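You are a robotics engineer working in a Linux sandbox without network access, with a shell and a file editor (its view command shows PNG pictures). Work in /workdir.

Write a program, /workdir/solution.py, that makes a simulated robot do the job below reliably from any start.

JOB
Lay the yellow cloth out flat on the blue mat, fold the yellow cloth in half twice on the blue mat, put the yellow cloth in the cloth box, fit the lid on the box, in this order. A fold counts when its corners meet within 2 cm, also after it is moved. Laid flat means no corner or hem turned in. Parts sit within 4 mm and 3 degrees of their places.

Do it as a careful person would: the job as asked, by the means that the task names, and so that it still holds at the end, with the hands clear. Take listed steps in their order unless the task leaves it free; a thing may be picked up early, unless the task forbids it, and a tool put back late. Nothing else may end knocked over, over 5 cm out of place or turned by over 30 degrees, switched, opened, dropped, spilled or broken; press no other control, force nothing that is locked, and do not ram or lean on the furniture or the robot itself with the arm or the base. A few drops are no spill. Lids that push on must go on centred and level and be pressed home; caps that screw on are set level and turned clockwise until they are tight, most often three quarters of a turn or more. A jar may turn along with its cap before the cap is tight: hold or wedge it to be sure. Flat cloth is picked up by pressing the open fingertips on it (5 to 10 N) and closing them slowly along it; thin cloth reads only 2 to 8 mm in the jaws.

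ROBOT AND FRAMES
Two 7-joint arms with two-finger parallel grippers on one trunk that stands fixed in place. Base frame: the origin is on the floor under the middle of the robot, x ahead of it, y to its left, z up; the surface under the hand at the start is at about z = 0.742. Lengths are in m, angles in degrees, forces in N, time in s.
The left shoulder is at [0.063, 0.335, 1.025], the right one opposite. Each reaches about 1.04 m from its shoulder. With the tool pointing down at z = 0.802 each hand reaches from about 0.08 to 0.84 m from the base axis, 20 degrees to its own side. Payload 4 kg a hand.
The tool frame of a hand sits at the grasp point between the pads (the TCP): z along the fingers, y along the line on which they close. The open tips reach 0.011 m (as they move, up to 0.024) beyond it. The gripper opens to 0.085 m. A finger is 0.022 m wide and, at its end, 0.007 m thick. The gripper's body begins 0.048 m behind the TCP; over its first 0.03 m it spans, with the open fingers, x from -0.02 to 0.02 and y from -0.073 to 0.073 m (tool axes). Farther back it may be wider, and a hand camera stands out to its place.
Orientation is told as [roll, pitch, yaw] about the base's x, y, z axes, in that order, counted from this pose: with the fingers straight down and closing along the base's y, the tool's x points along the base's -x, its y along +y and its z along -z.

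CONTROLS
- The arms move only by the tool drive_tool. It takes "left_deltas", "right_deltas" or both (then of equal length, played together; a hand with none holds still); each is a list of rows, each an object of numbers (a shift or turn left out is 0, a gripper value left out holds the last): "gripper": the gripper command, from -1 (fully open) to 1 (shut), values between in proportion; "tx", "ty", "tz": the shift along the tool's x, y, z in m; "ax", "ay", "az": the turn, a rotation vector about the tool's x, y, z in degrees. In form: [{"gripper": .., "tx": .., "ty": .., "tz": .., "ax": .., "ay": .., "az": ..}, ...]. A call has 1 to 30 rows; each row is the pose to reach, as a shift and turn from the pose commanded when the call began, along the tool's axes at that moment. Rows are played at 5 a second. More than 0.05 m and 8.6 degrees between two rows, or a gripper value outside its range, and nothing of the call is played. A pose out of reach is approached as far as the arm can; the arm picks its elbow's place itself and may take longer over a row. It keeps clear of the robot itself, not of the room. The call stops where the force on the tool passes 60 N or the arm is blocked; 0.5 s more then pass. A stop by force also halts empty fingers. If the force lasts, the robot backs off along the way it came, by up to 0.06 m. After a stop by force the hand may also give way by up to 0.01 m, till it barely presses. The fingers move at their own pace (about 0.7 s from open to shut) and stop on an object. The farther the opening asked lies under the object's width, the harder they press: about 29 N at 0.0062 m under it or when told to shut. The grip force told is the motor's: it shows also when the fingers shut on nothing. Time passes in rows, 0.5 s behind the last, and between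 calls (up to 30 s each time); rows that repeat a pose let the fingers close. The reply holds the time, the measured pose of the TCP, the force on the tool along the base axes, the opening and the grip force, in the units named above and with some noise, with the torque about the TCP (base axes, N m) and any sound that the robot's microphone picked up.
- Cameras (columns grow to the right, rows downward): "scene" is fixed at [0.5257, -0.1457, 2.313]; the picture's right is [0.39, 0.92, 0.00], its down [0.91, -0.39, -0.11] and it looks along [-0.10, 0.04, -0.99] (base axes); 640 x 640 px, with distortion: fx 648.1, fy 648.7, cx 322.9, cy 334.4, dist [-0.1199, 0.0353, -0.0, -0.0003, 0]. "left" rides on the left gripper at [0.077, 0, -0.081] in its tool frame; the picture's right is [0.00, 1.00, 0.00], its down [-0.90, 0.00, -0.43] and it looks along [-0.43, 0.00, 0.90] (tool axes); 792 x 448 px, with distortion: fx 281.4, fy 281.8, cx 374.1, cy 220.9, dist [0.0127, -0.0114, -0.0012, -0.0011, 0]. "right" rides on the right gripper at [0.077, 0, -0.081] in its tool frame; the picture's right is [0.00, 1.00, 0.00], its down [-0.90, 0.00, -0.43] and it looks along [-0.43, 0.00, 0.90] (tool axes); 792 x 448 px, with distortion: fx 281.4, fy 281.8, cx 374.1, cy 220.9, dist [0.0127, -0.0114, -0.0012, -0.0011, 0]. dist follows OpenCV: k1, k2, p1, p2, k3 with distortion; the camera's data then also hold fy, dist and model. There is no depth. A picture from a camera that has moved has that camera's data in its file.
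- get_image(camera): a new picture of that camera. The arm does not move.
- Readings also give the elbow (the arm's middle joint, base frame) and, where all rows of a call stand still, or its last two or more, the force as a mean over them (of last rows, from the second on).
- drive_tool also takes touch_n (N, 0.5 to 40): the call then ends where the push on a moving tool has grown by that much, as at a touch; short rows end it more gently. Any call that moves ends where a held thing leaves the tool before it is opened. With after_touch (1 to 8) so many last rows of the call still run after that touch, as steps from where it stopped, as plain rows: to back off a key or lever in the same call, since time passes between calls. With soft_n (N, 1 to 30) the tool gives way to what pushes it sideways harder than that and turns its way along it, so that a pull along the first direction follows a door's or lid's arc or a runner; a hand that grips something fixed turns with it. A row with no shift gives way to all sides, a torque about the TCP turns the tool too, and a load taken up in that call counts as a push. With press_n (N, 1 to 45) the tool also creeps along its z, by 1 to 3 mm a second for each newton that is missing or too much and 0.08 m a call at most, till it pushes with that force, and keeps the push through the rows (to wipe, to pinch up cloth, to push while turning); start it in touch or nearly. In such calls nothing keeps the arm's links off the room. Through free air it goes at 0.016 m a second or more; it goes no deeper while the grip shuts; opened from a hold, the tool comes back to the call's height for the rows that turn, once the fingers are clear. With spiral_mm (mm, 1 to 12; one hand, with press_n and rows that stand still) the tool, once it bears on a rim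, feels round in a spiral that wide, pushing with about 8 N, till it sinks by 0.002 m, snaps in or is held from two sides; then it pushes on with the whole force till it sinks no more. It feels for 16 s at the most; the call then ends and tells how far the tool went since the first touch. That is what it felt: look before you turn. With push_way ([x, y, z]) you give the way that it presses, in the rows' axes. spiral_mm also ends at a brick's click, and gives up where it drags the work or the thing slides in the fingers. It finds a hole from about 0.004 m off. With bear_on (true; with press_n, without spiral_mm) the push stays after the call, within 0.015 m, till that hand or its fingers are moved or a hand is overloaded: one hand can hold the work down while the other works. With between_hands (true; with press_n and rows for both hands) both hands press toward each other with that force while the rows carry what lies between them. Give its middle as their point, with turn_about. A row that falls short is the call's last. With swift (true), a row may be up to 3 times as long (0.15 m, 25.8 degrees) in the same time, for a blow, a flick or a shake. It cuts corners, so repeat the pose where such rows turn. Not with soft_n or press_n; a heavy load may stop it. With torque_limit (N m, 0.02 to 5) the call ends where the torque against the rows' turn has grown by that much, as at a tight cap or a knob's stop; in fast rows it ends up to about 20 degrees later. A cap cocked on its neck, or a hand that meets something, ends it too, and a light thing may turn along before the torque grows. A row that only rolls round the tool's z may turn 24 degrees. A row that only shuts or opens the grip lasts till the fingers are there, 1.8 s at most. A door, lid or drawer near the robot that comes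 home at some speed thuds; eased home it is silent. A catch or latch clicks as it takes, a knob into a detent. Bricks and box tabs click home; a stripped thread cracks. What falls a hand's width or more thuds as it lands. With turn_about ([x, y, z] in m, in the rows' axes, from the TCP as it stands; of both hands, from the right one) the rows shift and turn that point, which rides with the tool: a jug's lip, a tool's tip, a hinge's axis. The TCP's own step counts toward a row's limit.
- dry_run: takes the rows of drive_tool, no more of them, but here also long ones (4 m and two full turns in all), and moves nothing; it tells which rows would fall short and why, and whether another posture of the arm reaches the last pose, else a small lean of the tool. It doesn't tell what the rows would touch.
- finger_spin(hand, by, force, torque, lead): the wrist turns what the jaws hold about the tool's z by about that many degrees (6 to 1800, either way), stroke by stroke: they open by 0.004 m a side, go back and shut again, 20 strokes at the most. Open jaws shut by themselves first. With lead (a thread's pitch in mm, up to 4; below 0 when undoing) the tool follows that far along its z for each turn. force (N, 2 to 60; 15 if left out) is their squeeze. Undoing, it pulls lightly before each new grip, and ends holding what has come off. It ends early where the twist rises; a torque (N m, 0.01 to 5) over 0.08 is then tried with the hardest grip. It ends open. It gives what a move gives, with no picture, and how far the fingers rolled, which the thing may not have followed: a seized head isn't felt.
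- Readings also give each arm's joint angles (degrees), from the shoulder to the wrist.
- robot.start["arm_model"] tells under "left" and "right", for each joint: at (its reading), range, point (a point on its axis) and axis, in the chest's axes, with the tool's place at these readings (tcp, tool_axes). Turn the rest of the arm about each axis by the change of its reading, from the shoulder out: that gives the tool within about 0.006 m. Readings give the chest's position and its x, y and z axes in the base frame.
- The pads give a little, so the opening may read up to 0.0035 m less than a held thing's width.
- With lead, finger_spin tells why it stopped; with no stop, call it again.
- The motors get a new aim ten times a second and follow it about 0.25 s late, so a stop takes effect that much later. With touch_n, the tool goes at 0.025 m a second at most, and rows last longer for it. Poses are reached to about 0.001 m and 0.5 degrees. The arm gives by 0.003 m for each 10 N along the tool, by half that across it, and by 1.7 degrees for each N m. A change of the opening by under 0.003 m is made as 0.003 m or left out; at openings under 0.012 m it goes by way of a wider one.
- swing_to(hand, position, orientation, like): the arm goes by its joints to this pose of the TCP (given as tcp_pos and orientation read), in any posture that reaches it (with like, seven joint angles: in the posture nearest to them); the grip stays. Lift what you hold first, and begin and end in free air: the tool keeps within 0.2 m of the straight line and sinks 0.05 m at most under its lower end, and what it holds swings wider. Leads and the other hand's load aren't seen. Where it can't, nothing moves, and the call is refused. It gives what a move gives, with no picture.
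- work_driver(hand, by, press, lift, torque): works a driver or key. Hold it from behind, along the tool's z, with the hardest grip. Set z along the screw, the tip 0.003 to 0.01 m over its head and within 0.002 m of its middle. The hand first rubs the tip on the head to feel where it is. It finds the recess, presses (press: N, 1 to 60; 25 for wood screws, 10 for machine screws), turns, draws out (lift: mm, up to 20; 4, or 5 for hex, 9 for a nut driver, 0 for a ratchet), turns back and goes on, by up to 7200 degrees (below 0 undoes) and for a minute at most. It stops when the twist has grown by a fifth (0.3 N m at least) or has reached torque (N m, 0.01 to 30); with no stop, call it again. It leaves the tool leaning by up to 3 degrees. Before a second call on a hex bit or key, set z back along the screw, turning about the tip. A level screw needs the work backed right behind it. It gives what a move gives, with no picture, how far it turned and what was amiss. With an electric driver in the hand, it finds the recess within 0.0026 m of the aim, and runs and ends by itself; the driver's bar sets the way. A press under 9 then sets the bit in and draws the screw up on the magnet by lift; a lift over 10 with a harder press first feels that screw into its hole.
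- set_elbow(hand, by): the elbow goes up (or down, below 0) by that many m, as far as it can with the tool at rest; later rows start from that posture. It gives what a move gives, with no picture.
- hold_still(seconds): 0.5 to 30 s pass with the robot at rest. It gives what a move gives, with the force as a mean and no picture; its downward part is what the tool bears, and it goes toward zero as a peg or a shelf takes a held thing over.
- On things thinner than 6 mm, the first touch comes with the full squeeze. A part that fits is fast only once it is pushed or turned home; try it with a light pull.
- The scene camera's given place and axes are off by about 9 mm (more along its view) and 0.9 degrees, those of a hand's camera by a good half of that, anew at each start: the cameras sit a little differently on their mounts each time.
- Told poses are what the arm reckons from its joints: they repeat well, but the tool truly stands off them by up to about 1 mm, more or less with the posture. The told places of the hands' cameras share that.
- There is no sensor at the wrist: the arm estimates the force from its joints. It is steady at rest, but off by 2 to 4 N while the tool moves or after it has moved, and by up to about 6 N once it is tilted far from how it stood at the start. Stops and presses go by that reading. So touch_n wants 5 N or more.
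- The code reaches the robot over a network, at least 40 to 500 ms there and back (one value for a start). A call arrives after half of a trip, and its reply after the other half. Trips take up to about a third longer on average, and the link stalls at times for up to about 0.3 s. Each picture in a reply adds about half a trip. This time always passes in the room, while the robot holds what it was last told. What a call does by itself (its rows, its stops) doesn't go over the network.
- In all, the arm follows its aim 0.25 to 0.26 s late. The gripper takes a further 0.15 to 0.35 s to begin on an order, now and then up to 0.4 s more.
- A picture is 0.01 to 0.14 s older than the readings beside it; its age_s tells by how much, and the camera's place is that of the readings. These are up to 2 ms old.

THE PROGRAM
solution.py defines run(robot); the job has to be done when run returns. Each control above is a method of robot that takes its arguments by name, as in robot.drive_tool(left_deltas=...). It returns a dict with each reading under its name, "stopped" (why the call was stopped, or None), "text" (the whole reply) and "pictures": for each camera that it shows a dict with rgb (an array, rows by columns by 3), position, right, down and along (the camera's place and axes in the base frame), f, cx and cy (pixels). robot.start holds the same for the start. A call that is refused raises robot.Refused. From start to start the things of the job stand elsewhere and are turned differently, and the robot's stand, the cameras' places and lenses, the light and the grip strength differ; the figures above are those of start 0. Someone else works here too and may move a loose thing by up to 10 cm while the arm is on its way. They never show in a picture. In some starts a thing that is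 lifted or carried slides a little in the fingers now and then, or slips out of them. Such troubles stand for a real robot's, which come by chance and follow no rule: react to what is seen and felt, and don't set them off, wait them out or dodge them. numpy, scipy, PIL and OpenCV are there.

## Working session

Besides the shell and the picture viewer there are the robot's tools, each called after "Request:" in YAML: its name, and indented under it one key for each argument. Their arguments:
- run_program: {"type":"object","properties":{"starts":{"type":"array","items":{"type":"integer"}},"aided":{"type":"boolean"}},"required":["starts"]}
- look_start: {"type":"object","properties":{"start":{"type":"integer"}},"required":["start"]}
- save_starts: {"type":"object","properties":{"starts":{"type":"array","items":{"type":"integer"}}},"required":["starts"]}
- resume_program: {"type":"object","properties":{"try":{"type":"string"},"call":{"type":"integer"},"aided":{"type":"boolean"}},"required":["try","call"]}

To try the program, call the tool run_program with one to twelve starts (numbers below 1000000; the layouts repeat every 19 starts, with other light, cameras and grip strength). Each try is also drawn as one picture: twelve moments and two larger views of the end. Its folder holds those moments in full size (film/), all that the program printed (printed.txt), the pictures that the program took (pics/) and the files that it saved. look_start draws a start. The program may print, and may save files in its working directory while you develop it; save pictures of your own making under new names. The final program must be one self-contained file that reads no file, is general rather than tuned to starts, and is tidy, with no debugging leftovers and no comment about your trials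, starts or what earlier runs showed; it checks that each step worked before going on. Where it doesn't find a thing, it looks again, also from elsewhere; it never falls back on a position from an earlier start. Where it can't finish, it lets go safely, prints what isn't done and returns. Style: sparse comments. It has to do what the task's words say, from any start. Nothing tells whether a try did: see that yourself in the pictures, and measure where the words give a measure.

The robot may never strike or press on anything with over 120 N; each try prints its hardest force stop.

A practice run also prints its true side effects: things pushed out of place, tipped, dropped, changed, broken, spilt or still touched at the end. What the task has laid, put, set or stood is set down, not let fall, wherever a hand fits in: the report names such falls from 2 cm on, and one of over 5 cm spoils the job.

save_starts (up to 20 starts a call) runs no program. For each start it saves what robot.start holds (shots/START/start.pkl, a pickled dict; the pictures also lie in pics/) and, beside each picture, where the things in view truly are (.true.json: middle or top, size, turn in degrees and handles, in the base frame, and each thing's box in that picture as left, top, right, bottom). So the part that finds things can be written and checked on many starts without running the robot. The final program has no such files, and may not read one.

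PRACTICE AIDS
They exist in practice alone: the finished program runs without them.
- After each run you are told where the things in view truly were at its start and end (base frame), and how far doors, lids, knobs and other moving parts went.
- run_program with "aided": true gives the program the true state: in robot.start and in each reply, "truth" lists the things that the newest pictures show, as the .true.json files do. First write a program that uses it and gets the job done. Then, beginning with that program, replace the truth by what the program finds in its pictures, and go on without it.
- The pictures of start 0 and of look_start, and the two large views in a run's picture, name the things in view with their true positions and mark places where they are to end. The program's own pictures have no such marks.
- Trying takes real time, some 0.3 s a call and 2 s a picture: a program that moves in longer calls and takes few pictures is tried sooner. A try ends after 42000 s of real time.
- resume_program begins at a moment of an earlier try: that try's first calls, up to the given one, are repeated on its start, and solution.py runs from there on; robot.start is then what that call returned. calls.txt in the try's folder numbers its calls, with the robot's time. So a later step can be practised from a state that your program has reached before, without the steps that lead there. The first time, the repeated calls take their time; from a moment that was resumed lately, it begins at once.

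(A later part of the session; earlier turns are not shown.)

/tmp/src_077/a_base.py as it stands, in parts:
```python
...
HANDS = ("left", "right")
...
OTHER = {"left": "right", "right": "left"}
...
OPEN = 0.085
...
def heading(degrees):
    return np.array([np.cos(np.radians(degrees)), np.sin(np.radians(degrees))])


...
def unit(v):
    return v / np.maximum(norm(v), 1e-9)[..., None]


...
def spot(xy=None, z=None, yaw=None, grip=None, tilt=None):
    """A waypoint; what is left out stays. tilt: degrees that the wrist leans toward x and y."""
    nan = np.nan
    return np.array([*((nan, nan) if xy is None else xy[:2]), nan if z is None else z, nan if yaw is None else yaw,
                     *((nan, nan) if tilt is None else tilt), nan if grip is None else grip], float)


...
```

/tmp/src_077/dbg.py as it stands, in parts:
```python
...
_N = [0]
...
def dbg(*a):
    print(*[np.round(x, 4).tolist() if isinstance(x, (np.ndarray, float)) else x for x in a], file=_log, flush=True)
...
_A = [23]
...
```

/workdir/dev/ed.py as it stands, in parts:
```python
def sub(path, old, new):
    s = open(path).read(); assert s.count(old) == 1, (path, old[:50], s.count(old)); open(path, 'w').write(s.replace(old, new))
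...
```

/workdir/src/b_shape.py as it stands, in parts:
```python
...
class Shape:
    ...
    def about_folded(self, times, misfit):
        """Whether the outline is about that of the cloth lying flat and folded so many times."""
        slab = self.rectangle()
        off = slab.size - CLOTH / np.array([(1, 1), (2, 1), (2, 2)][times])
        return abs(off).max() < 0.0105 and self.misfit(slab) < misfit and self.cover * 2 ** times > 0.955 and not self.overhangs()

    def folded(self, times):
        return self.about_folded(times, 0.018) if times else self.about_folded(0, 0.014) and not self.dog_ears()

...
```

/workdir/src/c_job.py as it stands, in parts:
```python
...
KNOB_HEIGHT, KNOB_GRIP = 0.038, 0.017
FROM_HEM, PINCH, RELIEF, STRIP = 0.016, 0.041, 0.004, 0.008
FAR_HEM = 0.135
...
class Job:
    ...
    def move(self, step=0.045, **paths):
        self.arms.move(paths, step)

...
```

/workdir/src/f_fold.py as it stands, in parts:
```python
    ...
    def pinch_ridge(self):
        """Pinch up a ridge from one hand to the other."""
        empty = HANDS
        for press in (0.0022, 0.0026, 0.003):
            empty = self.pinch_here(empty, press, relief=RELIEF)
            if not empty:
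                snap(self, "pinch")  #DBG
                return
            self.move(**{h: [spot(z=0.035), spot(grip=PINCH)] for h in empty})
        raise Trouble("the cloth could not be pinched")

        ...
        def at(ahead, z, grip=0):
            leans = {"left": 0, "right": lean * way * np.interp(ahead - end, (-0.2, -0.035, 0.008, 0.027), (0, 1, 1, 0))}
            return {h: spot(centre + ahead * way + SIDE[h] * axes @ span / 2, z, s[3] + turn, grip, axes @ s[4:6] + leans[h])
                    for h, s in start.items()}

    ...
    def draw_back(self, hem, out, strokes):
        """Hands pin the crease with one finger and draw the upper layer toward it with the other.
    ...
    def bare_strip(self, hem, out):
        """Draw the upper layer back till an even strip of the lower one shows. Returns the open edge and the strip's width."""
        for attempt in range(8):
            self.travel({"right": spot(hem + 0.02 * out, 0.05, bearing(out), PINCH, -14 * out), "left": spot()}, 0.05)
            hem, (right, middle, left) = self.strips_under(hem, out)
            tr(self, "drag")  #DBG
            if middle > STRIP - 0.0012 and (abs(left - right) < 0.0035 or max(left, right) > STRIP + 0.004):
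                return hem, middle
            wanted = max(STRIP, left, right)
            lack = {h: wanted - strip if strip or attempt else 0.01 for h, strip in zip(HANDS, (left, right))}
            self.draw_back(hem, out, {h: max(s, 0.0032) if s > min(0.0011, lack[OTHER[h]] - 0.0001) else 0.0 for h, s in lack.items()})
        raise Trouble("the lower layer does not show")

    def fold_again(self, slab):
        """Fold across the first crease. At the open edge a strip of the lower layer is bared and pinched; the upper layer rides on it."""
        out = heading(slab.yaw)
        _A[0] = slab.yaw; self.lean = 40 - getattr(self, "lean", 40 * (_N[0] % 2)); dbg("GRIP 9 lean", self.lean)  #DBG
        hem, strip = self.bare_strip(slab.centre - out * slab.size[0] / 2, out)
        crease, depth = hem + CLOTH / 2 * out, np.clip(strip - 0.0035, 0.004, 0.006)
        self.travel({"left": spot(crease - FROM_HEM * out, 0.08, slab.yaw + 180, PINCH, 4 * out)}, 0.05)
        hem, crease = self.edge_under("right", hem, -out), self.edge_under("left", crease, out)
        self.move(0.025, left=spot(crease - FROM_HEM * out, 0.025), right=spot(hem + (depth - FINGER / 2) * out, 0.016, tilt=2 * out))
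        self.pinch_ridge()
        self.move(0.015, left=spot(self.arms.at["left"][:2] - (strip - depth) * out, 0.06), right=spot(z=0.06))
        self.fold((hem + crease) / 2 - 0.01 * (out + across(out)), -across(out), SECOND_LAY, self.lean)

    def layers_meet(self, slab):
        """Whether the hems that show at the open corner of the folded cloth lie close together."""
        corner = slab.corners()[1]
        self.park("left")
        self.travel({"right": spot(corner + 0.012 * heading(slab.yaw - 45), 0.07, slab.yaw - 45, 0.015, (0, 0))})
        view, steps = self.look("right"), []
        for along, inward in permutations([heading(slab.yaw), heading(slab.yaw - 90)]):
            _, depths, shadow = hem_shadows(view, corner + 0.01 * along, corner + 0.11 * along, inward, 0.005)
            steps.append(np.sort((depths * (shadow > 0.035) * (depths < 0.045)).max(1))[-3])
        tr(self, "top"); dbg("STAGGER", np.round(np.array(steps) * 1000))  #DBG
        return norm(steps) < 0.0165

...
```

```bash
cd /workdir; cat src/dbg.py; cat dev/x39.py; cat dev/x29.py; cat build.py; cat dev/f2t.py; cat dev/st.py
```

```text
import time as _time, json as _json, traceback as _tb
_log = open("log.txt", "w")
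_T = {}
_N = [0]
_LIMIT = [380]
def dbg(*a):
    print(*[np.round(x, 4).tolist() if isinstance(x, (np.ndarray, float)) else x for x in a], file=_log, flush=True)
def dbg_note(reply):
    for t in reply.get("truth") or []:
        _T[t["name"] + (" top" if "top" in t and t["name"] != "blue mat" else "")] = t
def dbg_move(arms, track, options):
    r = arms.reply
    for h in track:
        dbg(f"    #{_N[0]} t={r['clock']:.1f} {h[0]}", arms.tip(h), "err %.4f" % norm(arms.measured(h)[0] - arms.aim[h][0]), "yaw %.0f" % arms.at[h][3],
            "F", np.round(arms.force(h), 1), "w", r[h + "_grip_width"], r[h + "_grasp_force"], "q", np.round(r[h + "_joint angles"]).astype(int).tolist(), (r["stopped"] or "")[:110])
    extra = [l for l in r["text"].split("\n") if "sound" in l or "reach" in l or "heard" in l]
    if extra: dbg("    !!", extra)
def dbg_truth(frame, what="yellow cloth"):
    t = _T.get(what)
    if t is None: return None
    if what == "yellow cloth":
        k = frame.from_base(np.array(t["own_corners"]))
        dbg("  TRUE cloth", np.round(k, 3), "open", t["lies_open"], "top %.3f" % (t["top_z"] - TABLE_Z), "gaps", [int(1000 * d) for d in sorted(norm(k[i] - k[j]) for i in range(4) for j in range(i)) if d < 0.12]); return k
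    c = frame.from_base(np.array(t.get("centre", t.get("top"))))
    dbg("  TRUE", what, c, "yaw %.1f" % wrap(t["yaw"] - bearing(frame.axes[:, 0]), 90), "tilt", t.get("tilt")); return c
class DbgRobot:
    def __init__(self, robot):
        self._r, self.start, self.Refused = robot, robot.start, robot.Refused
        dbg_note(robot.start)
    def __getattr__(self, name):
        def call(**kw):
            _N[0] += 1
            if _N[0] > _LIMIT[0]: raise RuntimeError("call limit")
            rep = getattr(self._r, name)(**kw); dbg_note(rep); return rep
        return call
def dbg_map(name, job, views, marks=(), lines=(), low=(-0.3, -0.3), high=(0.26, 0.36)):
    if name == "boxed": low, high = (-0.3, -0.68), (0.26, -0.02)
    g = Grid(low, high, 0.001); ims = []
    for v in views:
        rgb, clear = v.sample(at_height(g.xy, 0)); im = np.ascontiguousarray((rgb * np.where(clear, 1, 0.5)[..., None])[..., ::-1].astype(np.uint8))
        px = lambda p: tuple(int(round(x)) for x in ((np.asarray(p)[:2] - g.low) / g.cell)[::-1])
        for l in lines: cv2.polylines(im, [np.array([px(p) for p in l])], True, (0, 0, 255), 1)
        for i, m in enumerate(marks): cv2.circle(im, px(m), 5, (0, 0, 255) if i == 0 else (255, 0, 255), 1)
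        ims.append(im)
    cv2.imwrite(f"m{_N[0]:03d}_{name}.jpg", np.hstack(ims), [1, 92])
_S = {}
def dbg_state(job):
    sl = lambda x: [x.centre.tolist(), x.yaw]
    _S[_N[0]] = dict(origin=job.frame.origin.tolist(), axes=job.frame.axes.tolist(), mounts={k: v.tolist() for k, v in job.mounts.items()},
                     lid=sl(job.lid), box=sl(job.box), held={h: float(x) for h, x in job.held.items()})
    _json.dump(_S, open("state.json", "w"))
def dbg_resume(robot):
    """A job as it stood in an earlier try (RESUME is put in by build.py)."""
    robot = DbgRobot(robot); _N[0] = RESUME["call"]
    start = dict(robot.start)
    if "left_tcp_pos" not in start: start = dict(robot._r.hold_still(seconds=0.5)); _N[0] += 1
    start["arm_model"] = RESUME["arm_model"]; robot.start = start
    job = Job(robot)
    job.frame.origin, job.frame.axes = np.array(RESUME["origin"]), np.array(RESUME["axes"])
    for k, v in RESUME["mounts"].items(): job.mounts[k][:] = v
    job.lid = Slab(*RESUME.get("lid", [LID_PARK, 0]), LID, LID_HEIGHT, LID_HEIGHT)
    job.box = Slab(*RESUME.get("box", [[-0.046, -0.344], 0]), BOX, 0.002, BOX_HEIGHT)
    job.held = dict(RESUME.get("held", {}))
    for h in HANDS:
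        job.arms.at[h][3] = 130 * SIDE[h]
        if job.arms.width(h) < 0.01: job.arms.at[h][6] = 0
    job.arms.adopt()
    return job
def dbg_shape(job, shape, name, marks=None):
    cs = shape.corners(); dbg_state(job)
    r = shape.rectangle()
    dbg(f"[{_N[0]}]", name, "cover %.3f" % shape.cover, "rect %.3fx%.3f yaw %.0f misfit %.3f" % (*r.size, r.yaw, shape.misfit(r)), "corners", [(np.round(c.xy, 3).tolist(), round(bearing(c.inward)), round(c.score, 2)) for c in cs])
    dbg_truth(job.frame)
    dbg_map(name, job, shape.views, marks if marks is not None else [c.xy for c in cs], [shape.outline])
def snap(job, name, hands=("right",)):
    for h in hands:
        v = job.look(h); cv2.imwrite(f"r{_N[0]:03d}_{name}_{h[0]}.jpg", v.rgb[..., ::-1].astype(np.uint8), [1, 92])
    dbg_state(job); t = _T.get("yellow cloth")
    if t is None: return
    k = job.frame.from_base(np.array(t["own_corners"])) @ turn_z(_A[0])
    dbg("--", _N[0], name, " ".join("(%d %d %d)" % tuple(np.round(p * 1000)) for p in k), "top %d" % (1000 * (t["top_z"] - TABLE_Z)), "gaps", [int(1000 * d) for d in sorted(norm(k[i] - k[j]) for i in range(4) for j in range(i)) if d < 0.12])
_A = [23]
def tr(job, name):
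    dbg_state(job); t = _T.get("yellow cloth")
    if t is None: return
    k = job.frame.from_base(np.array(t["own_corners"])) @ turn_z(_A[0])
    dbg("--", _N[0], name, " ".join("(%d %d %d)" % tuple(np.round(p * 1000)) for p in k), "top %d" % (1000 * (t["top_z"] - TABLE_Z)), "gaps", [int(1000 * d) for d in sorted(norm(k[i] - k[j]) for i in range(4) for j in range(i)) if d < 0.12][-2:])

def run(robot):
    job = self = dbg_resume(robot); arms = job.arms; _LIMIT[0] = _N[0] + 120
    try:
        for h in HANDS: arms.at[h][3] = wrap(arms.at[h][3], 360)
        self.fold_again(self.survey().rectangle())
        self.stow(self.survey().rectangle())
        self.cloth_in_box()
    except Exception:
        dbg(_tb.format_exc()); print(_tb.format_exc()[-60:])

def run(robot):
    robot = DbgRobot(robot); job = Job(robot); _LIMIT[0] = 400
    try:
        job.get_ready(); job.carry_lid(LID_PARK)
        while True:
            job.pack_cloth(); dbg("STEP packed")
    except Exception:
        dbg(_tb.format_exc()); print(_tb.format_exc()[-40:])
import sys, re, glob, json, pickle
final = '--final' in sys.argv
mains = [a for a in sys.argv[1:] if not a.startswith('--')]
parts = sorted(glob.glob('/workdir/src/[a-z]_*.py'))
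parts += mains
text = ''.join(open(p).read() for p in parts)
if final:
    text = ''.join(l for l in text.splitlines(True) if '#DBG' not in l)
else:
    extra = open('/workdir/src/dbg.py').read()
    for a in sys.argv:
        if a.startswith('--resume='):
            run, call = a[9:].split(':'); call = int(call)
            st = json.load(open(f'/workdir/runs/{run}/state.json'))
            if 'origin' not in st: st = st[str(max([int(k) for k in st if int(k) <= call + 2] or [min(map(int, st))]))]
            am = pickle.load(open('/workdir/shots/%d/start.pkl' % (int(run.split('start')[1]) % 19), 'rb'))['arm_model']
            st.update(call=call, arm_model={h: {'point': [list(map(float, p)) for p in am[h]['point']]} for h in ('left', 'right')})
            extra += 'RESUME = ' + repr(st) + '\n'
    text = text.replace('\nclass Trouble(', extra + '\nclass Trouble(', 1)
compile(text, 'solution.py', 'exec')
open('/workdir/solution.py', 'w').write(text)
print(len(text.splitlines()), 'lines')
# f2t.py RUN: one line per second fold; corners as Ua La Ub relative to Lb
import sys,glob,numpy as np,re
P=lambda l:np.array([[int(x) for x in m.split()] for m in re.findall(r'\((-?\d+ -?\d+ -?\d+)\)',l)])
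gap=lambda k:max(np.linalg.norm(a-b) for a in k for b in k)
for d in sorted(sum((glob.glob(f'/workdir/runs/{r}_*') for r in sys.argv[1:]),[])):
    for part in open(d+'/log.txt').read().split('STEP the second fold')[1:]:
        part=re.split(r'STEP (packed|open|edge|hem)',part)[0]; S={}
        for m in re.finditer(r'^-- (\d+) (\w+) (.*)',part,re.M): S.setdefault(m[2],[]).append((m[1],P(m[3])))
        if 'down' not in S: continue
        k0,k=S['drag'][0][1],S['pinch'][0][1]; o=np.argsort(k[:,1]); mv=S['drag'][-1][1][:,0]*1.01-k0[:,0]
        (La,Ua),(Lb,Ub)=sorted(o[:2],key=lambda i:mv[i]),sorted(o[2:],key=lambda i:mv[i])
        stack=lambda k,ax:''.join('(%3d %3d)'%tuple((k[i]-k[Lb])[ax]) for i in (Ua,La,Ub))
        kd=S['drag'][-1][1]
        print('%s:%s'%(d.split('start')[1],S['pinch'][0][0]),*re.findall(r'lean (\d+)',part),'y%3d%4d'%((kd[Ua]-kd[La])[1],(kd[Ub]-kd[Lb])[1]),'in%3d%4d'%((k[La]-kd[La])[1],(k[Lb]-kd[Lb])[1]),' '.join(re.findall(r'([lr]:\S+?)/',' '.join(re.findall(r'GRIP \d (.*)',part.split(' up ')[0])))[-3:]),'hang xz',stack(S['hang'][0][1],[0,2]),'down',stack(S['down'][0][1],[0,1]),*['G%d'%gap(k) for _,k in S['down']+S.get('top',[])])
# st.py RUN [starts]: corners through the stow, as Ua La Ub relative to Lb
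import sys,glob,numpy as np,re
ds=[f'/workdir/runs/{sys.argv[1]}_start{s}' for s in sys.argv[2:]] or sorted(glob.glob(f'/workdir/runs/{sys.argv[1]}_*'))
P=lambda l:np.array([[int(x) for x in m.split()] for m in re.findall(r'\((-?\d+ -?\d+ -?\d+)\)',l)])
gap=lambda k:max(np.linalg.norm(a-b) for a in k for b in k)
for d in ds:
    for part in open(d+'/log.txt').read().split('STEP the second fold')[1:]:
        part=re.split(r'STEP (packed|open|edge|hem)',part)[0]; S={}; seq=[]
        for m in re.finditer(r'^-- (\d+) (\w+) (.*)',part,re.M): S.setdefault(m[2],[]).append((m[1],P(m[3]))); seq.append((m[2],P(m[3]),m[1]))
        if 'gather' not in S: continue
        k0,k=S['drag'][0][1],S['pinch'][0][1]; o=np.argsort(k[:,1]); mv=S['drag'][-1][1][:,0]*1.01-k0[:,0]
        (La,Ua),(Lb,Ub)=sorted(o[:2],key=lambda i:mv[i]),sorted(o[2:],key=lambda i:mv[i])
        stack=lambda k:''.join('(%d %d)'%tuple((k[i]-k[Lb])[:2]) for i in (Ua,La,Ub))+'G%d'%gap(k)
        i=[n for n,_,_ in seq].index('down')
        print(d.split('start')[1]+':'+S['gather'][0][0],' '.join(re.findall(r'GRIP \d (.*)',part.split('STEP put')[1])),*['| '+n[:3]+' '+stack(k) for n,k,_ in seq[i+1:]])
```

```bash
cd /workdir; for d in runs/083_*; do echo $d; grep -E "^STRIP|^STROKES|STEP the second|^MISS" $d/log.txt | sed -E 's/STRIP \[[^]]*\] (\[[^]]*\]).*/\1/; s/STROKES //; s/STEP the second fold/\n /' | tr -d "'" | tr '\n' ' ' | sed 's/  */ /g' | cut -c1-700; echo; done; python3 dev/f2t.py 083
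```

```text
runs/083_start19
MISS [left] [0.0, 0.0, 0.0] {l: 10.0, r: 10.0} [0.0, 2.3, 4.5] {l: 3.5, r: 8.0} [5.8, 6.8, 7.3] {l: 0.0, r: 3.2} [6.5, 6.8, 7.0] {l: 0.0, r: 3.2} [9.0, 7.5, 7.3] [0.0, 0.0, 0.0] {l: 10.0, r: 10.0} [7.0, 7.3, 7.8] 

runs/083_start20
 [0.0, 0.0, 0.0] {l: 10.0, r: 10.0} [4.0, 2.5, 2.0] {l: 6.0, r: 4.0} [6.0, 6.0, 7.0] {l: 0.0, r: 3.2} [6.5, 6.0, 7.0] {l: 0.0, r: 3.2} [7.0, 6.5, 7.3] {l: 0.0, r: 3.2} [8.3, 7.0, 7.0] [0.0, 0.0, 0.0] {l: 10.0, r: 10.0} [5.3, 4.0, 3.3] {l: 4.7, r: 3.2} [7.8, 6.8, 6.5] {l: 3.2, r: 0.0} [7.5, 7.0, 6.5] 

runs/083_start21
MISS [left] MISS [left] 

runs/083_start22
MISS [right] [0.0, 0.0, 0.0] {l: 10.0, r: 10.0} [7.3, 6.3, 6.0] {l: 3.2, r: 0.0} [8.3, 7.3, 6.8] [0.0, 0.0, 0.0] {l: 10.0, r: 10.0} [0.0, 0.8, 0.8] {l: 7.2, r: 8.0} [8.8, 8.0, 8.3] 

runs/083_start23
 [0.0, 0.0, 0.0] {l: 10.0, r: 10.0} [3.5, 4.0, 7.0] {l: 0.0, r: 4.5} [6.3, 5.3, 7.0] {l: 0.0, r: 3.2} [7.3, 5.8, 7.0] {l: 3.2, r: 0.0} [7.3, 6.3, 8.0] {l: 0.0, r: 3.2} [7.5, 6.5, 8.3] {l: 0.0, r: 3.2} [10.3, 8.5, 8.5] [0.0, 0.0, 0.0] {l: 10.0, r: 10.0} [2.8, 0.0, 0.0] {l: 8.0, r: 5.2} [7.3, 6.0, 4.0] {l: 4.0, r: 0.0} [10.8, 8.3, 6.3] {l: 4.5, r: 0.0} [10.5, 9.3, 9.0] 

runs/083_start25
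 [0.0, 0.0, 0.0] {l: 10.0, r: 10.0} [4.0, 3.3, 0.8] {l: 7.2, r: 4.0} [7.5, 7.0, 7.0] MISS [right] MISS [right] MISS [right] [0.0, 0.0, 0.0] {l: 10.0, r: 10.0} [7.0, 4.8, 4.8] {l: 3.2, r: 0.0} [7.0, 4.8, 6.0] {l: 3.2, r: 0.0} [6.5, 5.0, 7.3] {l: 0.0, r: 3.2} [8.0, 5.8, 6.8] {l: 3.2, r: 0.0} [8.0, 5.8, 7.3] {l: 3.2, r: 0.0} [7.8, 6.0, 8.5] {l: 0.0, r: 3.2} [9.3, 7.0, 8.3] 

runs/083_start27
MISS [left] [0.0, 0.0, 0.0] {l: 10.0, r: 10.0} [0.0, 0.0, 1.8] {l: 6.2, r: 8.0} [9.8, 9.0, 11.0] 

runs/083_start28
 [0.0, 0.0, 0.0] {l: 10.0, r: 10.0} [0.0, 0.0, 0.0] {l: 8.0, r: 8.0} [6.5, 5.0, 7.0] {l: 0.0, r: 3.2} [8.0, 6.0, 6.8] {l: 3.2, r: 0.0} [8.0, 6.0, 7.0] {l: 3.2, r: 0.0} [8.0, 6.5, 7.5] {l: 3.2, r: 0.0} [7.8, 6.5, 7.5] {l: 3.2, r: 0.0} [7.8, 6.5, 7.5] {l: 3.2, r: 0.0} [6.5, 5.0, 7.8] {l: 0.0, r: 3.2} [6.5, 5.5, 8.0] {l: 0.0, r: 3.2} [6.8, 5.5, 8.0] {l: 0.0, r: 3.2} [6.5, 5.5, 7.5] {l: 0.0, r: 3.2} [7.0, 5.3, 7.5] {l: 0.0, r: 3.2} [7.3, 6.0, 7.5] {l: 0.0, r: 3.2} [7.0, 6.0, 7.5] {l: 0.0, r: 3.2} [8.0, 6.8, 7.3] {l: 3.2, r: 0.0} [7.5, 6.8, 11.0] {l: 0.0, r: 3.5} [7.3, 7.0, 11.0] {l: 0.0, r: 3.8} [7.3, 7.5, 11.0] {l: 0.0, r: 3.8} [7.5, 7.5, 10.8] 

runs/083_start32
 [0.0, 0.0, 0.0] {l: 10.0, r: 10.0} [3.3, 2.8, 1.5] {l: 6.5, r: 4.7} [6.5, 7.5, 7.0] MISS [right] MISS [right] MISS [right] [0.0, 0.0, 0.0] {l: 10.0, r: 10.0} [8.8, 8.0, 4.8] {l: 4.0, r: 0.0} [9.5, 9.5, 7.5] 

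runs/083_start33
 [0.0, 0.0, 0.0] {l: 10.0, r: 10.0} [2.8, 1.5, 0.0] {l: 8.0, r: 5.2} [9.0, 8.0, 5.5] {l: 3.5, r: 0.0} [8.8, 8.8, 8.0] [0.0, 0.0, 0.0] {l: 10.0, r: 10.0} [2.8, 0.0, 0.0] {l: 8.0, r: 5.2} [9.8, 8.3, 8.0] 

runs/083_start35
 [0.0, 0.0, 0.0] {l: 10.0, r: 10.0} [4.0, 2.3, 3.0] {l: 5.0, r: 4.0} [5.8, 5.0, 5.8] {l: 3.2, r: 3.2} [8.0, 6.8, 7.0] {l: 3.2, r: 0.0} [8.0, 7.0, 8.0] [0.0, 0.0, 0.0] {l: 10.0, r: 10.0} [2.5, 2.5, 3.3] {l: 4.7, r: 5.5} [5.8, 5.8, 7.5] {l: 0.0, r: 3.2} [6.8, 6.5, 7.3] {l: 0.0, r: 3.2} [7.8, 7.0, 7.3] [0.0, 0.0, 0.0] {l: 10.0, r: 10.0} [0.0, 1.5, 2.0] {l: 6.0, r: 8.0} 

runs/083_start36
 [0.0, 0.0, 0.0] {l: 10.0, r: 10.0} [3.0, 3.0, 2.5] {l: 5.5, r: 5.0} [5.5, 6.5, 7.0] {l: 0.0, r: 3.2} [7.0, 7.0, 7.0] [0.0, 0.0, 0.0] {l: 10.0, r: 10.0} [4.0, 5.0, 5.3] {l: 3.2, r: 4.0} [6.0, 6.5, 6.5] {l: 3.2, r: 3.2} [7.3, 8.0, 8.3] [0.0, 0.0, 0.0] 

19:212 40 y-17  -7 in 13 -18 l:2.1 r:1.5 hang xz (  9   2)( 19  13)( 15   4) down (  8 -10)( 21 -17)( 11  -4) G27 G27
19:369 0 y  2  -7 in 16 -16 l:2.1 r:1.5 hang xz (  7   9)(  0   2)(  8   8) down ( 11 -13)(  7 -12)(  6  -2) G17 G17
20:178 0 y -1  -1 in 15 -17 l:1.8 r:1.8 hang xz ( 12  -1)( -4  -3)( 11   1) down (  7  -4)(  1   0)( 10   1) G10 G10
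20:303 40 y-10 -19 in 14 -22 l:2.1 r:1.8 l:1.8 hang xz ( 10   3)(  7   2)( 15  10) down ( 12  -7)( 14   2)( 16  -9) G18 G19
22:162 40 y -1  -3 in 15 -18 l:1.6 r:1.6 hang xz (  1   0)( -5   1)(  4   0) down (  3  -3)( -3   2)(  2   4) G8 G9
22:360 0 y  6   2 in 19 -13 l:1.6 r:1.6 hang xz ( -3  11)(-13   0)(  6  -1) down (  3 -14)( -5  -9)(  5   1) G15
23:172 40 y -2  -3 in 15 -16 l:1.9 r:1.7 hang xz (  5   1)(  1   0)(  1   2) down ( 10  -4)(  7  -1)(  2   0) G10 G10
23:338 0 y -4 -11 in 13 -20 l:1.9 r:1.7 hang xz ( 40  -7)(  5  -1)(  7  21) down ( 37   5)( 13  -1)(  4 -18) G40 G42
25:346 0 y -2 -10 in 13 -19 l:2.2 r:1.4 l:2.2 hang xz ( 18   2)(  4  -2)( 19   6) down ( 18  -7)( 12  -1)( 19  -5) G19
28:316 0 y 15   1 in 19 -12 l:1.6 r:1.6 hang xz ( 14  11)(  5  -1)( 14   2) down ( 17 -26)(  7 -12)( 10   0) G31 G30
32:381 40 y -1  -5 in 13 -21 l:2.0 r:1.5 hang xz ( 15   2)(  6   2)( 16   4) down ( 15  -7)( 11  -1)( 11  -2) G16 G15
33:233 40 y  0  -2 in 13 -17 l:1.9 r:0.7 hang xz ( 24  -4)( 17  -5)( 10   3) down ( 24   0)( 18   2)( 11  -1) G24
33:349 0 y-18  -7 in 14 -18 l:2.9 r:1.7 hang xz (  3   5)( 15  15)(  4   3) down (  1  -9)( 18 -18)(  5  -1) G25 G24
35:160 40 y -1   0 in 15 -18 l:2.0 r:1.6 hang xz (  8   0)( -5  -2)(  1   1) down (  5  -4)(  1   1)(  3   2) G7 G8
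35:294 0 y -4  -9 in 12 -22 l:2.0 r:1.6 hang xz ( 28  -2)( 18  -1)(  8  17) down ( 25  -5)( 25  -1)(  7 -15) G25
36:178 0 y  8   1 in 20 -14 l:1.5 r:1.5 hang xz ( -5  17)( -6   2)(  2   2) down ( -1 -13)( -6 -12)(  2   2) G16 G16
36:304 40 y -4  -8 in 14 -17 l:1.5 r:1.5 hang xz ( 12   2)( 12  -2)( 16   5) down ( 21  -6)( 26   1)( 16   0) G26
```

```bash
cd /workdir; cat src/g_lid.py
```

```text
    # ------------------------------------------------------------ box and lid

    def look_down(self, hand, xy):
        self.travel({hand: self.viewpoint(hand, xy, 0.27)}, 0.11)
        return self.look(hand)

    def measure_box(self):
        for aside in ((0, 0), (0.05, 0.05), (-0.03, -0.06)):
            view = self.look_down("right", self.box.centre + aside)
            box = locate_box([view], self.lid)
            if box and fit_slabs([(box, [view], whiteness, 0.15)])[0] > 0.6:
                self.box = box
                dbg("measure box", box.centre, box.yaw, box.size); dbg_truth(self.frame, "cloth box")  #DBG
                return
        raise Trouble("the box is not in sight")

    def find_knob(self, hand):
        """Look for the lid's knob from above; it may be on the mat or on the box."""
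        for xy in (self.lid.centre, np.array([-0.05, 0.3 * SIDE[hand]]), np.array([-0.05, self.middle])):
            knob = locate_knob(self.look_down(hand, xy))
            if knob is not None:
                self.lid.centre = knob
                dbg("find knob", knob); dbg_truth(self.frame, "box lid"); dbg_state(self)  #DBG
                return
        raise Trouble("the lid is not in sight")

    def knob_under(self, hand, top):
        """Where the knob is, seen from just above it."""
        grid = Grid(self.lid.centre - 0.07, self.lid.centre + 0.07, 0.001)
        view = self.look(hand)
        green = np.nan_to_num(grid.share([view], is_green, top)).astype(np.float32)
        fits = cv2.filter2D(green, -1, disc(16), borderType=cv2.BORDER_CONSTANT)
        if fits.max() < 0.8:
            raise Trouble("the lid is no longer where it was seen")
        places = grid.xy[fits > fits.max() - 0.03]
        return places[np.argmax(norm(places - view.pose()[0][:2]))]

    def take_lid(self, hand):
        """Grip the knob and lift the lid a little."""
        arms, xy = self.arms, self.lid.centre
        toward = self.bearing_from_shoulder(hand, xy)
        yaws = [toward + SIDE[hand] * turn for turn in (75, 180)]
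        stances = [(yaw, tilt) for yaw, tilt in ((yaw, arms.level_tilt(hand, xy, yaw)) for yaw in yaws) if tilt is not None]
        if not stances:
            raise Trouble("the lid is out of reach")
        yaw, tilt = min(stances, key=lambda stance: round(norm(stance[1]) / 8))
        top = KNOB_HEIGHT
        if self.box.distance(xy) < 0.7 * LID:
            self.travel({hand: spot(xy, 0.1, yaw, 0, tilt)}, 0.11)
            arms.move({hand: spot(z=top - 0.005)}, 0.005, touch_n=5)
            top = max(top, arms.tip(hand)[2])
        self.travel({hand: spot(xy, top + 0.05, yaw, OPEN, tilt)}, 0.11)
        for height in (0.02, 0.005):
            self.move(**{hand: spot(xy, top + height)})
            before, xy = xy, self.knob_under(hand, top)
            dbg("knob", xy, top)  #DBG
        if norm(xy - before) > 0.006:
            raise Trouble("the lid is no longer where it was seen")
        if arms.move({hand: [spot(xy), spot(z=top - KNOB_HEIGHT + KNOB_GRIP)]}, 0.005, touch_n=8):
            raise Trouble("the fingers met the knob")
        self.move(**{hand: spot(grip=0)})
        self.move(0.01, **{hand: spot(z=arms.at[hand][2] + 0.012)})
        self.check_knob(hand)

    def check_knob(self, hand):
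        self.lid.centre = self.arms.at[hand][:2].copy()
        if not 0.027 < self.arms.width(hand) < 0.036:
            raise Trouble("the knob is not in the fingers")

    def lid_waypoint(self, hand, xy, yaw):
        """Where the hand has to go so that the lid, as it now sits in the fingers, has this place and yaw."""
        view, at = self.look(hand), self.arms.at[hand]
        eye, z = view.pose()[0], at[2] - KNOB_GRIP + LID_HEIGHT
        grid = Grid(at[:2] - 0.25, at[:2] + 0.25, 0.004)
        lid = Slab(*best_rectangle(grid, grid.share([view], is_pale, z), (LID, LID), range(-45, 45, 2), norm(grid.xy - at[:2]) < 0.005)[:2], LID, z, z)
        quality = fit_slabs([(lid, [view], whiteness, 0.15)])[0]
        slid = eye + (at_height(lid.centre, z) - eye) * LID / lid.size[0] - at_height(at[:2], z)
        slid *= quality > 0.6 and 0.005 < norm(slid) < 0.03
        self.lid_sag = -slid[2]
        dbg("held", lid.centre, lid.yaw, lid.size[0], quality, slid); dbg_truth(self.frame, "box lid")  #DBG
        turn = wrap(yaw - lid.yaw, 90)
        return spot(xy - slid[:2], yaw=at[3] + turn, tilt=turn_z(turn)[:2, :2] @ at[4:6])

    def open_hand(self, hand, width=OPEN):
        """Open the hand; if it holds the lid, lower that first till it rests."""
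        arms = self.arms
        if arms.at[hand][6] == 0 and arms.width(hand) > 0.02:
            arms.move({hand: spot(z=KNOB_GRIP - 0.004)}, 0.004, touch_n=6)
        self.move(**{hand: spot(grip=max(width, arms.at[hand][6]))})

    def carry_lid(self, xy):
        """Bring the lid to xy on the mat, square to the box."""
        for _ in range(5):
            hand = "left" if max(xy[1], self.lid.centre[1]) > self.middle + 0.1 else "right"
            try:
                self.park(OTHER[hand])
                self.take_lid(hand)
                self.move(0.025, **{hand: self.lid_waypoint(hand, xy, self.box.yaw)})
                self.check_knob(hand)
            except Trouble as trouble:
                dbg("TROUBLE", trouble)  #DBG
                pass
            self.open_hand(hand)
            self.find_knob(hand)
            if norm(self.lid.centre - xy) < 0.025:
                return
        raise Trouble("the lid could not be moved")

    def seat_lid(self):
        """Set the held lid into the box's mouth and press it home."""
        arms, box = self.arms, self.box
        above = KNOB_GRIP + BOX_HEIGHT + 0.014
        self.move(0.02, right=self.lid_waypoint("right", box.centre + unit(self.lid.centre - box.centre) * 0.3, box.yaw))
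        self.move(0.02, right=[spot(z=above + self.lid_sag), spot(box.centre)])
        for twist in (0, 0, 1, -1):
            self.check_knob("right")
            self.move(0.005, right=self.lid_waypoint("right", box.centre, box.yaw + twist))
            home = KNOB_GRIP + BOX_HEIGHT - LID_PLUG + self.lid_sag
            arms.move({"right": spot(z=home - 0.008)}, 0.003, touch_n=6)
            if arms.tip("right")[2] > home + 0.0028:
                arms.feel_round("right")
            dbg("seat", arms.tip("right"), home)  #DBG
            if arms.tip("right")[2] < home + 0.0028:
                arms.move({"right": spot(z=home - 0.012)}, 0.002, touch_n=15)
                return
            self.move(0.005, right=spot(z=above + self.lid_sag))
        self.move(0.005, right=self.lid_waypoint("right", box.centre, box.yaw))

    def lid_sits(self):
        """Press on two opposite corners of the lid and feel whether both are down on the rim."""
        heights = []
        for corner in self.box.corners()[::2]:
            xy = self.box.centre + 0.75 * (corner - self.box.centre)
            self.travel({"right": spot(xy, 0.1, self.easy_yaw("right", xy), 0, (0, 0))}, 0.1)
            self.move(right=spot(z=0.068))
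            self.arms.move({"right": spot(z=0.035)}, 0.002, touch_n=6)
            heights.append(self.arms.tip("right")[2] - (BOX_HEIGHT + LID_HEIGHT - LID_PLUG))
        dbg("heights", np.array(heights))  #DBG
        return -0.006 < min(heights) and max(heights) < 0.0008

    def fit_lid(self):
        for _ in range(3):
            self.carry_lid(np.array([-0.07, self.middle]))
            try:
                self.park("left")
                self.measure_box()
                self.take_lid("right")
                self.seat_lid()
            except Trouble as trouble:
                dbg("TROUBLE", trouble)  #DBG
                pass
            self.open_hand("right")
            self.find_knob("right")
            if norm(self.lid.centre - self.box.centre) < 0.025 and self.lid_sits():
                return
        raise Trouble("the lid does not sit on the box")
```

```bash
cd /workdir; python3 - <<'E'
import sys; sys.path.insert(0,'dev')
from ed import *
sub(F,'''spot(corner + 0.012 * heading(slab.yaw - 45), 0.07, slab.yaw - 45, 0.015, (0, 0))''','''spot(corner + 0.035 * heading(slab.yaw - 45), 0.075, slab.yaw - 45, OPEN, (0, 0))''')
sub(F,'''        _A[0] = slab.yaw; self.lean = 40 - getattr(self, "lean", 40 * (_N[0] % 2)); dbg("GRIP 9 lean", self.lean)  #DBG''','''        _A[0] = slab.yaw  #DBG''')
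sub(F,'SECOND_LAY, self.lean)','SECOND_LAY, 40)')
sub(F,'''            if middle > STRIP - 0.0012 and (abs(left - right) < 0.0035 or max(left, right) > STRIP + 0.004):
                return hem, middle
            wanted = max(STRIP, left, right)
            lack = {h: wanted - strip if strip or attempt else 0.01 for h, strip in zip(HANDS, (left, right))}
            self.draw_back(hem, out, {h: max(s, 0.0032) if s > min(0.0011, lack[OTHER[h]] - 0.0001) else 0.0 for h, s in lack.items()})''',
'''            if middle > STRIP - 0.0017 and (abs(left - right) < 0.004 or max(left, right) > STRIP + 0.003):
                return hem, middle
            wanted = max(STRIP + (left + right) / 2 - middle, left, right)
            lack = {h: wanted - strip if strip or attempt else 0.011 for h, strip in zip(HANDS, (left, right))}
            self.draw_back(hem, out, {h: max(s + 0.0007, 0.0036) if s > 0.0008 else 0.0 for h, s in lack.items()})''')
sub(F,'np.clip(strip - 0.0035, 0.004, 0.006)','min(strip - 0.0017, 0.006)')
sub(F,'''            self.move(**{h: [spot(z=0.035), spot(grip=PINCH)] for h in empty})
''','''            places = {h: at[:2] for h, at in self.arms.at.items()}
            self.move(**{h: [spot(z=0.035), spot(places[h] + 0.0015 * unit(places[OTHER[h]] - places[h]), grip=PINCH)] for h in empty})
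''')
sub(C,'0.016, 0.041, 0.004, 0.008','0.016, 0.041, 0.004, 0.0085')
sub(B,'self.about_folded(times, 0.018) if times','self.about_folded(times, 0.014 + 0.004 * times) if times')
E
git log --oneline 2>/dev/null | head -3; cat dev/flat.py dev/f1s.py dev/off.py; diff /tmp/src_077/f_fold.py src/f_fold.py | grep -A12 -B3 "def layers_meet" | head -40; grep -n "def layers_meet" -A12 /tmp/src_077/f_fold.py
```

```text
import sys; sys.path.insert(0,'/workdir/dev')
from off import *
P=lambda l:np.array([[int(x) for x in m.split()] for m in re.findall(r'\((-?\d+ -?\d+ -?\d+)\)',l)])
for d in sorted(glob.glob(f'/workdir/runs/{sys.argv[1]}_*')):
    run=os.path.basename(d); txt=open(d+'/log.txt').read(); parts=txt.split('STEP the first fold')
    for prev,part in zip(parts,parts[1:]):
        part=part.split('STEP')[0]; S={}
        for m in re.finditer(r'^-- (\d+) (\w+) (.*)',part,re.M): S[m[2]]=(m[1],P(m[3]))
        if 'down' not in S: continue
        n=int(re.findall(r'\[(\d+)\] survey',prev)[-1]); sh=Shape([view_at(run,n-1),view_at(run,n)]); slab=sh.rectangle()
        k0=np.array(eval(re.findall(r'TRUE cloth (\[\[.*?\]\])',prev)[-1])); o=np.argsort(k0[:,1])
        (Ua,La),(Ub,Lb)=sorted(o[:2],key=lambda i:k0[i,0]),sorted(o[2:],key=lambda i:k0[i,0])
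        ang=[]; bow=[]
        for out,reach,half in slab.sides():
            p=(sh.outline-slab.centre)@np.array([out,across(out)]).T; p=p[(abs(p[:,0]-reach)<0.015)&(abs(p[:,1])<half-0.012)]
            c=np.polyfit(p[:,1],p[:,0],2); ang.append(-c[1]*355); bow.append(c[0]*0.177**2*1000)
        k=S['down'][1]; h=S['hang'][1]
        print(run[9:]+':%d'%n,'idx',Ua,La,Lb,Ub,'z',np.round(k0[[Ua,La,Lb,Ub],2]*1000).astype(int),'dg%+3d'%(1000*(norm(k0[Ua]-k0[Lb])-norm(k0[Ub]-k0[La]))),'shear %+5.1f'%((ang[0]+ang[2]-ang[1]-ang[3])/2),'ang',np.round(ang).astype(int),'bow',np.round(bow).astype(int),'flare',h[La,0]-h[Ua,0],h[Lb,0]-h[Ub,0],'y',k[Ua,1]-k[La,1],k[Ub,1]-k[Lb,1])
# f1s.py RUN: corners through the first fold, upper minus lower at the right (a) and left (b) end
import sys,glob,numpy as np,re
P=lambda l:np.array([[int(x) for x in m.split()] for m in re.findall(r'\((-?\d+ -?\d+ -?\d+)\)',l)])
for d in sorted(glob.glob(f'/workdir/runs/{sys.argv[1]}_*')):
    txt=open(d+'/log.txt').read(); parts=txt.split('STEP the first fold')
    for prev,part in zip(parts,parts[1:]):
        part=part.split('STEP')[0]; S={}
        for m in re.finditer(r'^-- (\d+) (\w+) (.*)',part,re.M): S[m[2]]=(m[1],P(m[3]))
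        if 'down' not in S: continue
        sv=re.findall(r'survey cover \S+ rect (\S+) yaw (\S+) misfit (\S+)',prev)[-1]
        k0=np.array(eval(re.findall(r'TRUE cloth (\[\[.*?\]\])',prev)[-1])); o=np.argsort(k0[:,1])
        (Ua,La),(Ub,Lb)=sorted(o[:2],key=lambda i:k0[i,0]),sorted(o[2:],key=lambda i:k0[i,0])
        rel=lambda k:'a(%d %d %d) b(%d %d %d)'%(*(k[Ua]-k[La]),*(k[Ub]-k[Lb]))+' W%d/%d'%(np.linalg.norm(k[Ua]-k[Ub])-355,np.linalg.norm(k[La]-k[Lb])-355)
        kp=S['pinch'][1]
        print(d.split('start')[1]+':'+S['pinch'][0],sv[1],'dg%+d'%(1000*(np.linalg.norm(k0[Ua]-k0[Lb])-np.linalg.norm(k0[Ub]-k0[La]))),' '.join(re.findall(r'[lr]:(\S+?)/',' '.join(re.findall(r'GRIP \d (.*)',part)))),*['| '+n[:2]+' '+rel(S[n][1]) for n in ('hang','down')],'z',S['hang'][1][[La,Lb],2])
# offline helpers: load the sources, a run's state and its pictures
import glob,json,re,sys,types,os
src=''.join(open(f).read() for f in sorted(glob.glob('/workdir/src/[a-z]_*.py')))
src='\n'.join(l for l in src.split('\n') if '#DBG' not in l)
exec(compile(src,'src','exec'))
def state(run,call=10**9):
    S=json.load(open(f'/workdir/runs/{run}/state.json')); k=max([int(c) for c in S if int(c)<=call] or [min(map(int,S))]); s=S[str(k)]
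    fr=Frame(); fr.origin,fr.axes=np.array(s['origin']),np.array(s['axes']); return fr,s
def view(run,name):
    fr,s=state(run); cam=name.split('_')[1]
    p=json.load(open(f'/workdir/runs/{run}/pics/{name}.json')); p['rgb']=cv2.imread(f'/workdir/runs/{run}/pics/{name}.png')[...,::-1]
    return View(p,fr,np.array(s['mounts'][cam]),cam if cam!='scene' else None)
def pic_of(run,call):
    calls=[x.split() for x in open(f'/workdir/runs/{run}/calls.txt') if x[0].isdigit()]
    pics=sorted((p for p in glob.glob(f'/workdir/runs/{run}/pics/*.png') if '/000_' not in p),key=lambda p:int(os.path.basename(p).split('_')[0]))
    ks=[int(x[0]) for x in calls if x[3].startswith('get_image')][-len(pics):]
    return os.path.basename(pics[max(i for i,k in enumerate(ks) if k<=call)])[:-4]
def view_at(run,call): return view(run,pic_of(run,call))
<         self.travel({"right": spot(slab.corners()[1] + 0.035 * heading(slab.yaw - 45), 0.075, slab.yaw - 45, OPEN, (0, 0))})
<         snap(self, "top")  #DBG
---
>     def layers_meet(self, slab):
>         """Whether the hems that show at the open corner of the folded cloth lie close together."""
>         corner = slab.corners()[1]
>         self.park("left")
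>         self.travel({"right": spot(corner + 0.035 * heading(slab.yaw - 45), 0.075, slab.yaw - 45, OPEN, (0, 0))})
>         view, steps = self.look("right"), []
>         for along, inward in permutations([heading(slab.yaw), heading(slab.yaw - 90)]):
>             _, depths, shadow = hem_shadows(view, corner + 0.01 * along, corner + 0.11 * along, inward, 0.005)
>             steps.append(np.sort((depths * (shadow > 0.035) * (depths < 0.045)).max(1))[-3])
>         tr(self, "top"); dbg("STAGGER", np.round(np.array(steps) * 1000))  #DBG
>         return norm(steps) < 0.0165
110,111d121
<         self.park("left")
```

```bash
cd /workdir; python3 dev/f1s.py 083 | cut -c1-260
```

```text
19:165 0 dg+1 2.1 2.1 | ha a(-49 4 -3) b(-3 -6 2) W-13/-2 | do a(-18 -16 0) b(-1 -4 1) W0/-12 z [31 28]
19:343 0 dg-18 2.1 2.1 | ha a(-3 10 4) b(-4 -12 7) W-26/-4 | do a(-1 1 0) b(-4 -5 0) W-2/3 z [24 25]
20:124 0 dg+0 2.1 2.4 2.1 | ha a(-21 -3 1) b(-7 0 -5) W2/0 | do a(-6 -3 0) b(-13 -1 0) W4/2 z [27 31]
20:262 1 dg+11 2.1 2.1 | ha a(-28 -19 4) b(-25 -17 -4) W-4/-6 | do a(-1 -12 0) b(-10 -20 0) W-3/4 z [26 32]
22:129 0 dg+1 1.6 2.0 | ha a(-2 -5 -1) b(-1 1 -2) W-1/-8 | do a(-1 -2 1) b(-11 -2 1) W0/0 z [28 28]
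22:327 1 dg-7 2.0 2.0 | ha a(-15 5 -2) b(-16 11 -6) W0/-6 | do a(-13 8 1) b(-13 5 -1) W0/3 z [29 36]
23:111 0 dg+1 1.9 1.9 | ha a(-2 -3 -3) b(-13 3 -3) W0/-6 | do a(-9 -1 0) b(-6 -1 1) W2/2 z [30 27]
23:291 -1 dg+7 1.9 1.9 | ha a(0 -1 1) b(-4 -13 3) W-15/-3 | do a(-8 -3 0) b(-10 -8 0) W-2/2 z [28 31]
25:113 1 dg+0 2.2 2.2 | ha a(-12 -5 3) b(-16 4 -2) W2/-6 | do a(-2 -3 0) b(-12 1 3) W3/0 z [26 29]
25:227 0 dg+0 2.2 2.2 | ha a(-28 -9 -4) b(-14 -15 4) W-2/3 | do a(-8 -3 0) b(2 -6 1) W0/3 z [33 29]
25:276 0 dg+2 2.2 2.5 2.2 | ha a(-5 -5 1) b(-1 -16 4) W-6/4 | do a(-1 -4 1) b(-2 -9 0) W0/4 z [27 34]
27:366 0 dg+12 2.0 2.0 | ha a(-10 -5 -3) b(-9 -2 3) W-1/-4 | do a(-10 1 2) b(-3 -3 3) W-2/1 z [30 29]
28:148 0 dg+3 2.0 2.0 | ha a(-37 -15 -9) b(-26 -1 3) W-7/-20 | do a(-23 -13 5) b(-13 -1 11) W0/-12 z [35 30]
32:238 0 dg-4 2.0 2.0 | ha a(-40 5 6) b(-7 2 -3) W-7/-4 | do a(-1 5 19) b(-15 -1 0) W-3/2 z [26 27]
32:348 1 dg+0 2.0 2.0 | ha a(0 -3 1) b(-11 -4 1) W-2/-1 | do a(-1 1 1) b(-1 -4 0) W-1/3 z [28 25]
33:193 1 dg+0 1.9 1.9 | ha a(-1 1 -4) b(-15 0 -4) W0/1 | do a(-8 1 0) b(-10 -3 0) W0/4 z [29 28]
33:316 0 dg-2 1.9 1.9 | ha a(-14 -9 -6) b(-16 -4 -3) W-1/-6 | do a(-27 -16 0) b(-10 -2 3) W1/-12 z [38 28]
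35:113 0 dg+1 2.0 2.0 | ha a(-13 -1 2) b(-16 0 -3) W0/-1 | do a(-1 -3 1) b(-14 -2 1) W2/1 z [26 30]
35:246 1 dg+4 2.0 2.0 | ha a(-9 -6 1) b(-9 -11 6) W-3/1 | do a(0 -6 0) b(2 -8 1) W0/2 z [28 30]
35:377 -1 dg+0 2.0 2.0 | ha a(-9 -3 -1) b(-28 -6 0) W-8/-5 | do a(-9 0 0) b(-8 -4 3) W0/3 z [26 27]
36:138 0 dg-6 1.9 1.9 | ha a(0 6 -3) b(-2 3 0) W-3/0 | do a(-8 7 2) b(-6 3 0) W0/4 z [28 26]
36:264 0 dg+2 1.9 1.9 | ha a(-26 -7 -1) b(-6 -14 7) W-10/-3 | do a(-6 -3 2) b(-4 -8 0) W-2/2 z [33 28]
36:390 0 dg+3 1.9 1.9 | ha a(-22 -6 -2) b(-13 0 -2) W-2/-8 | do a(-8 1 7) b(-15 -5 3) W-2/3 z [29 29]
```

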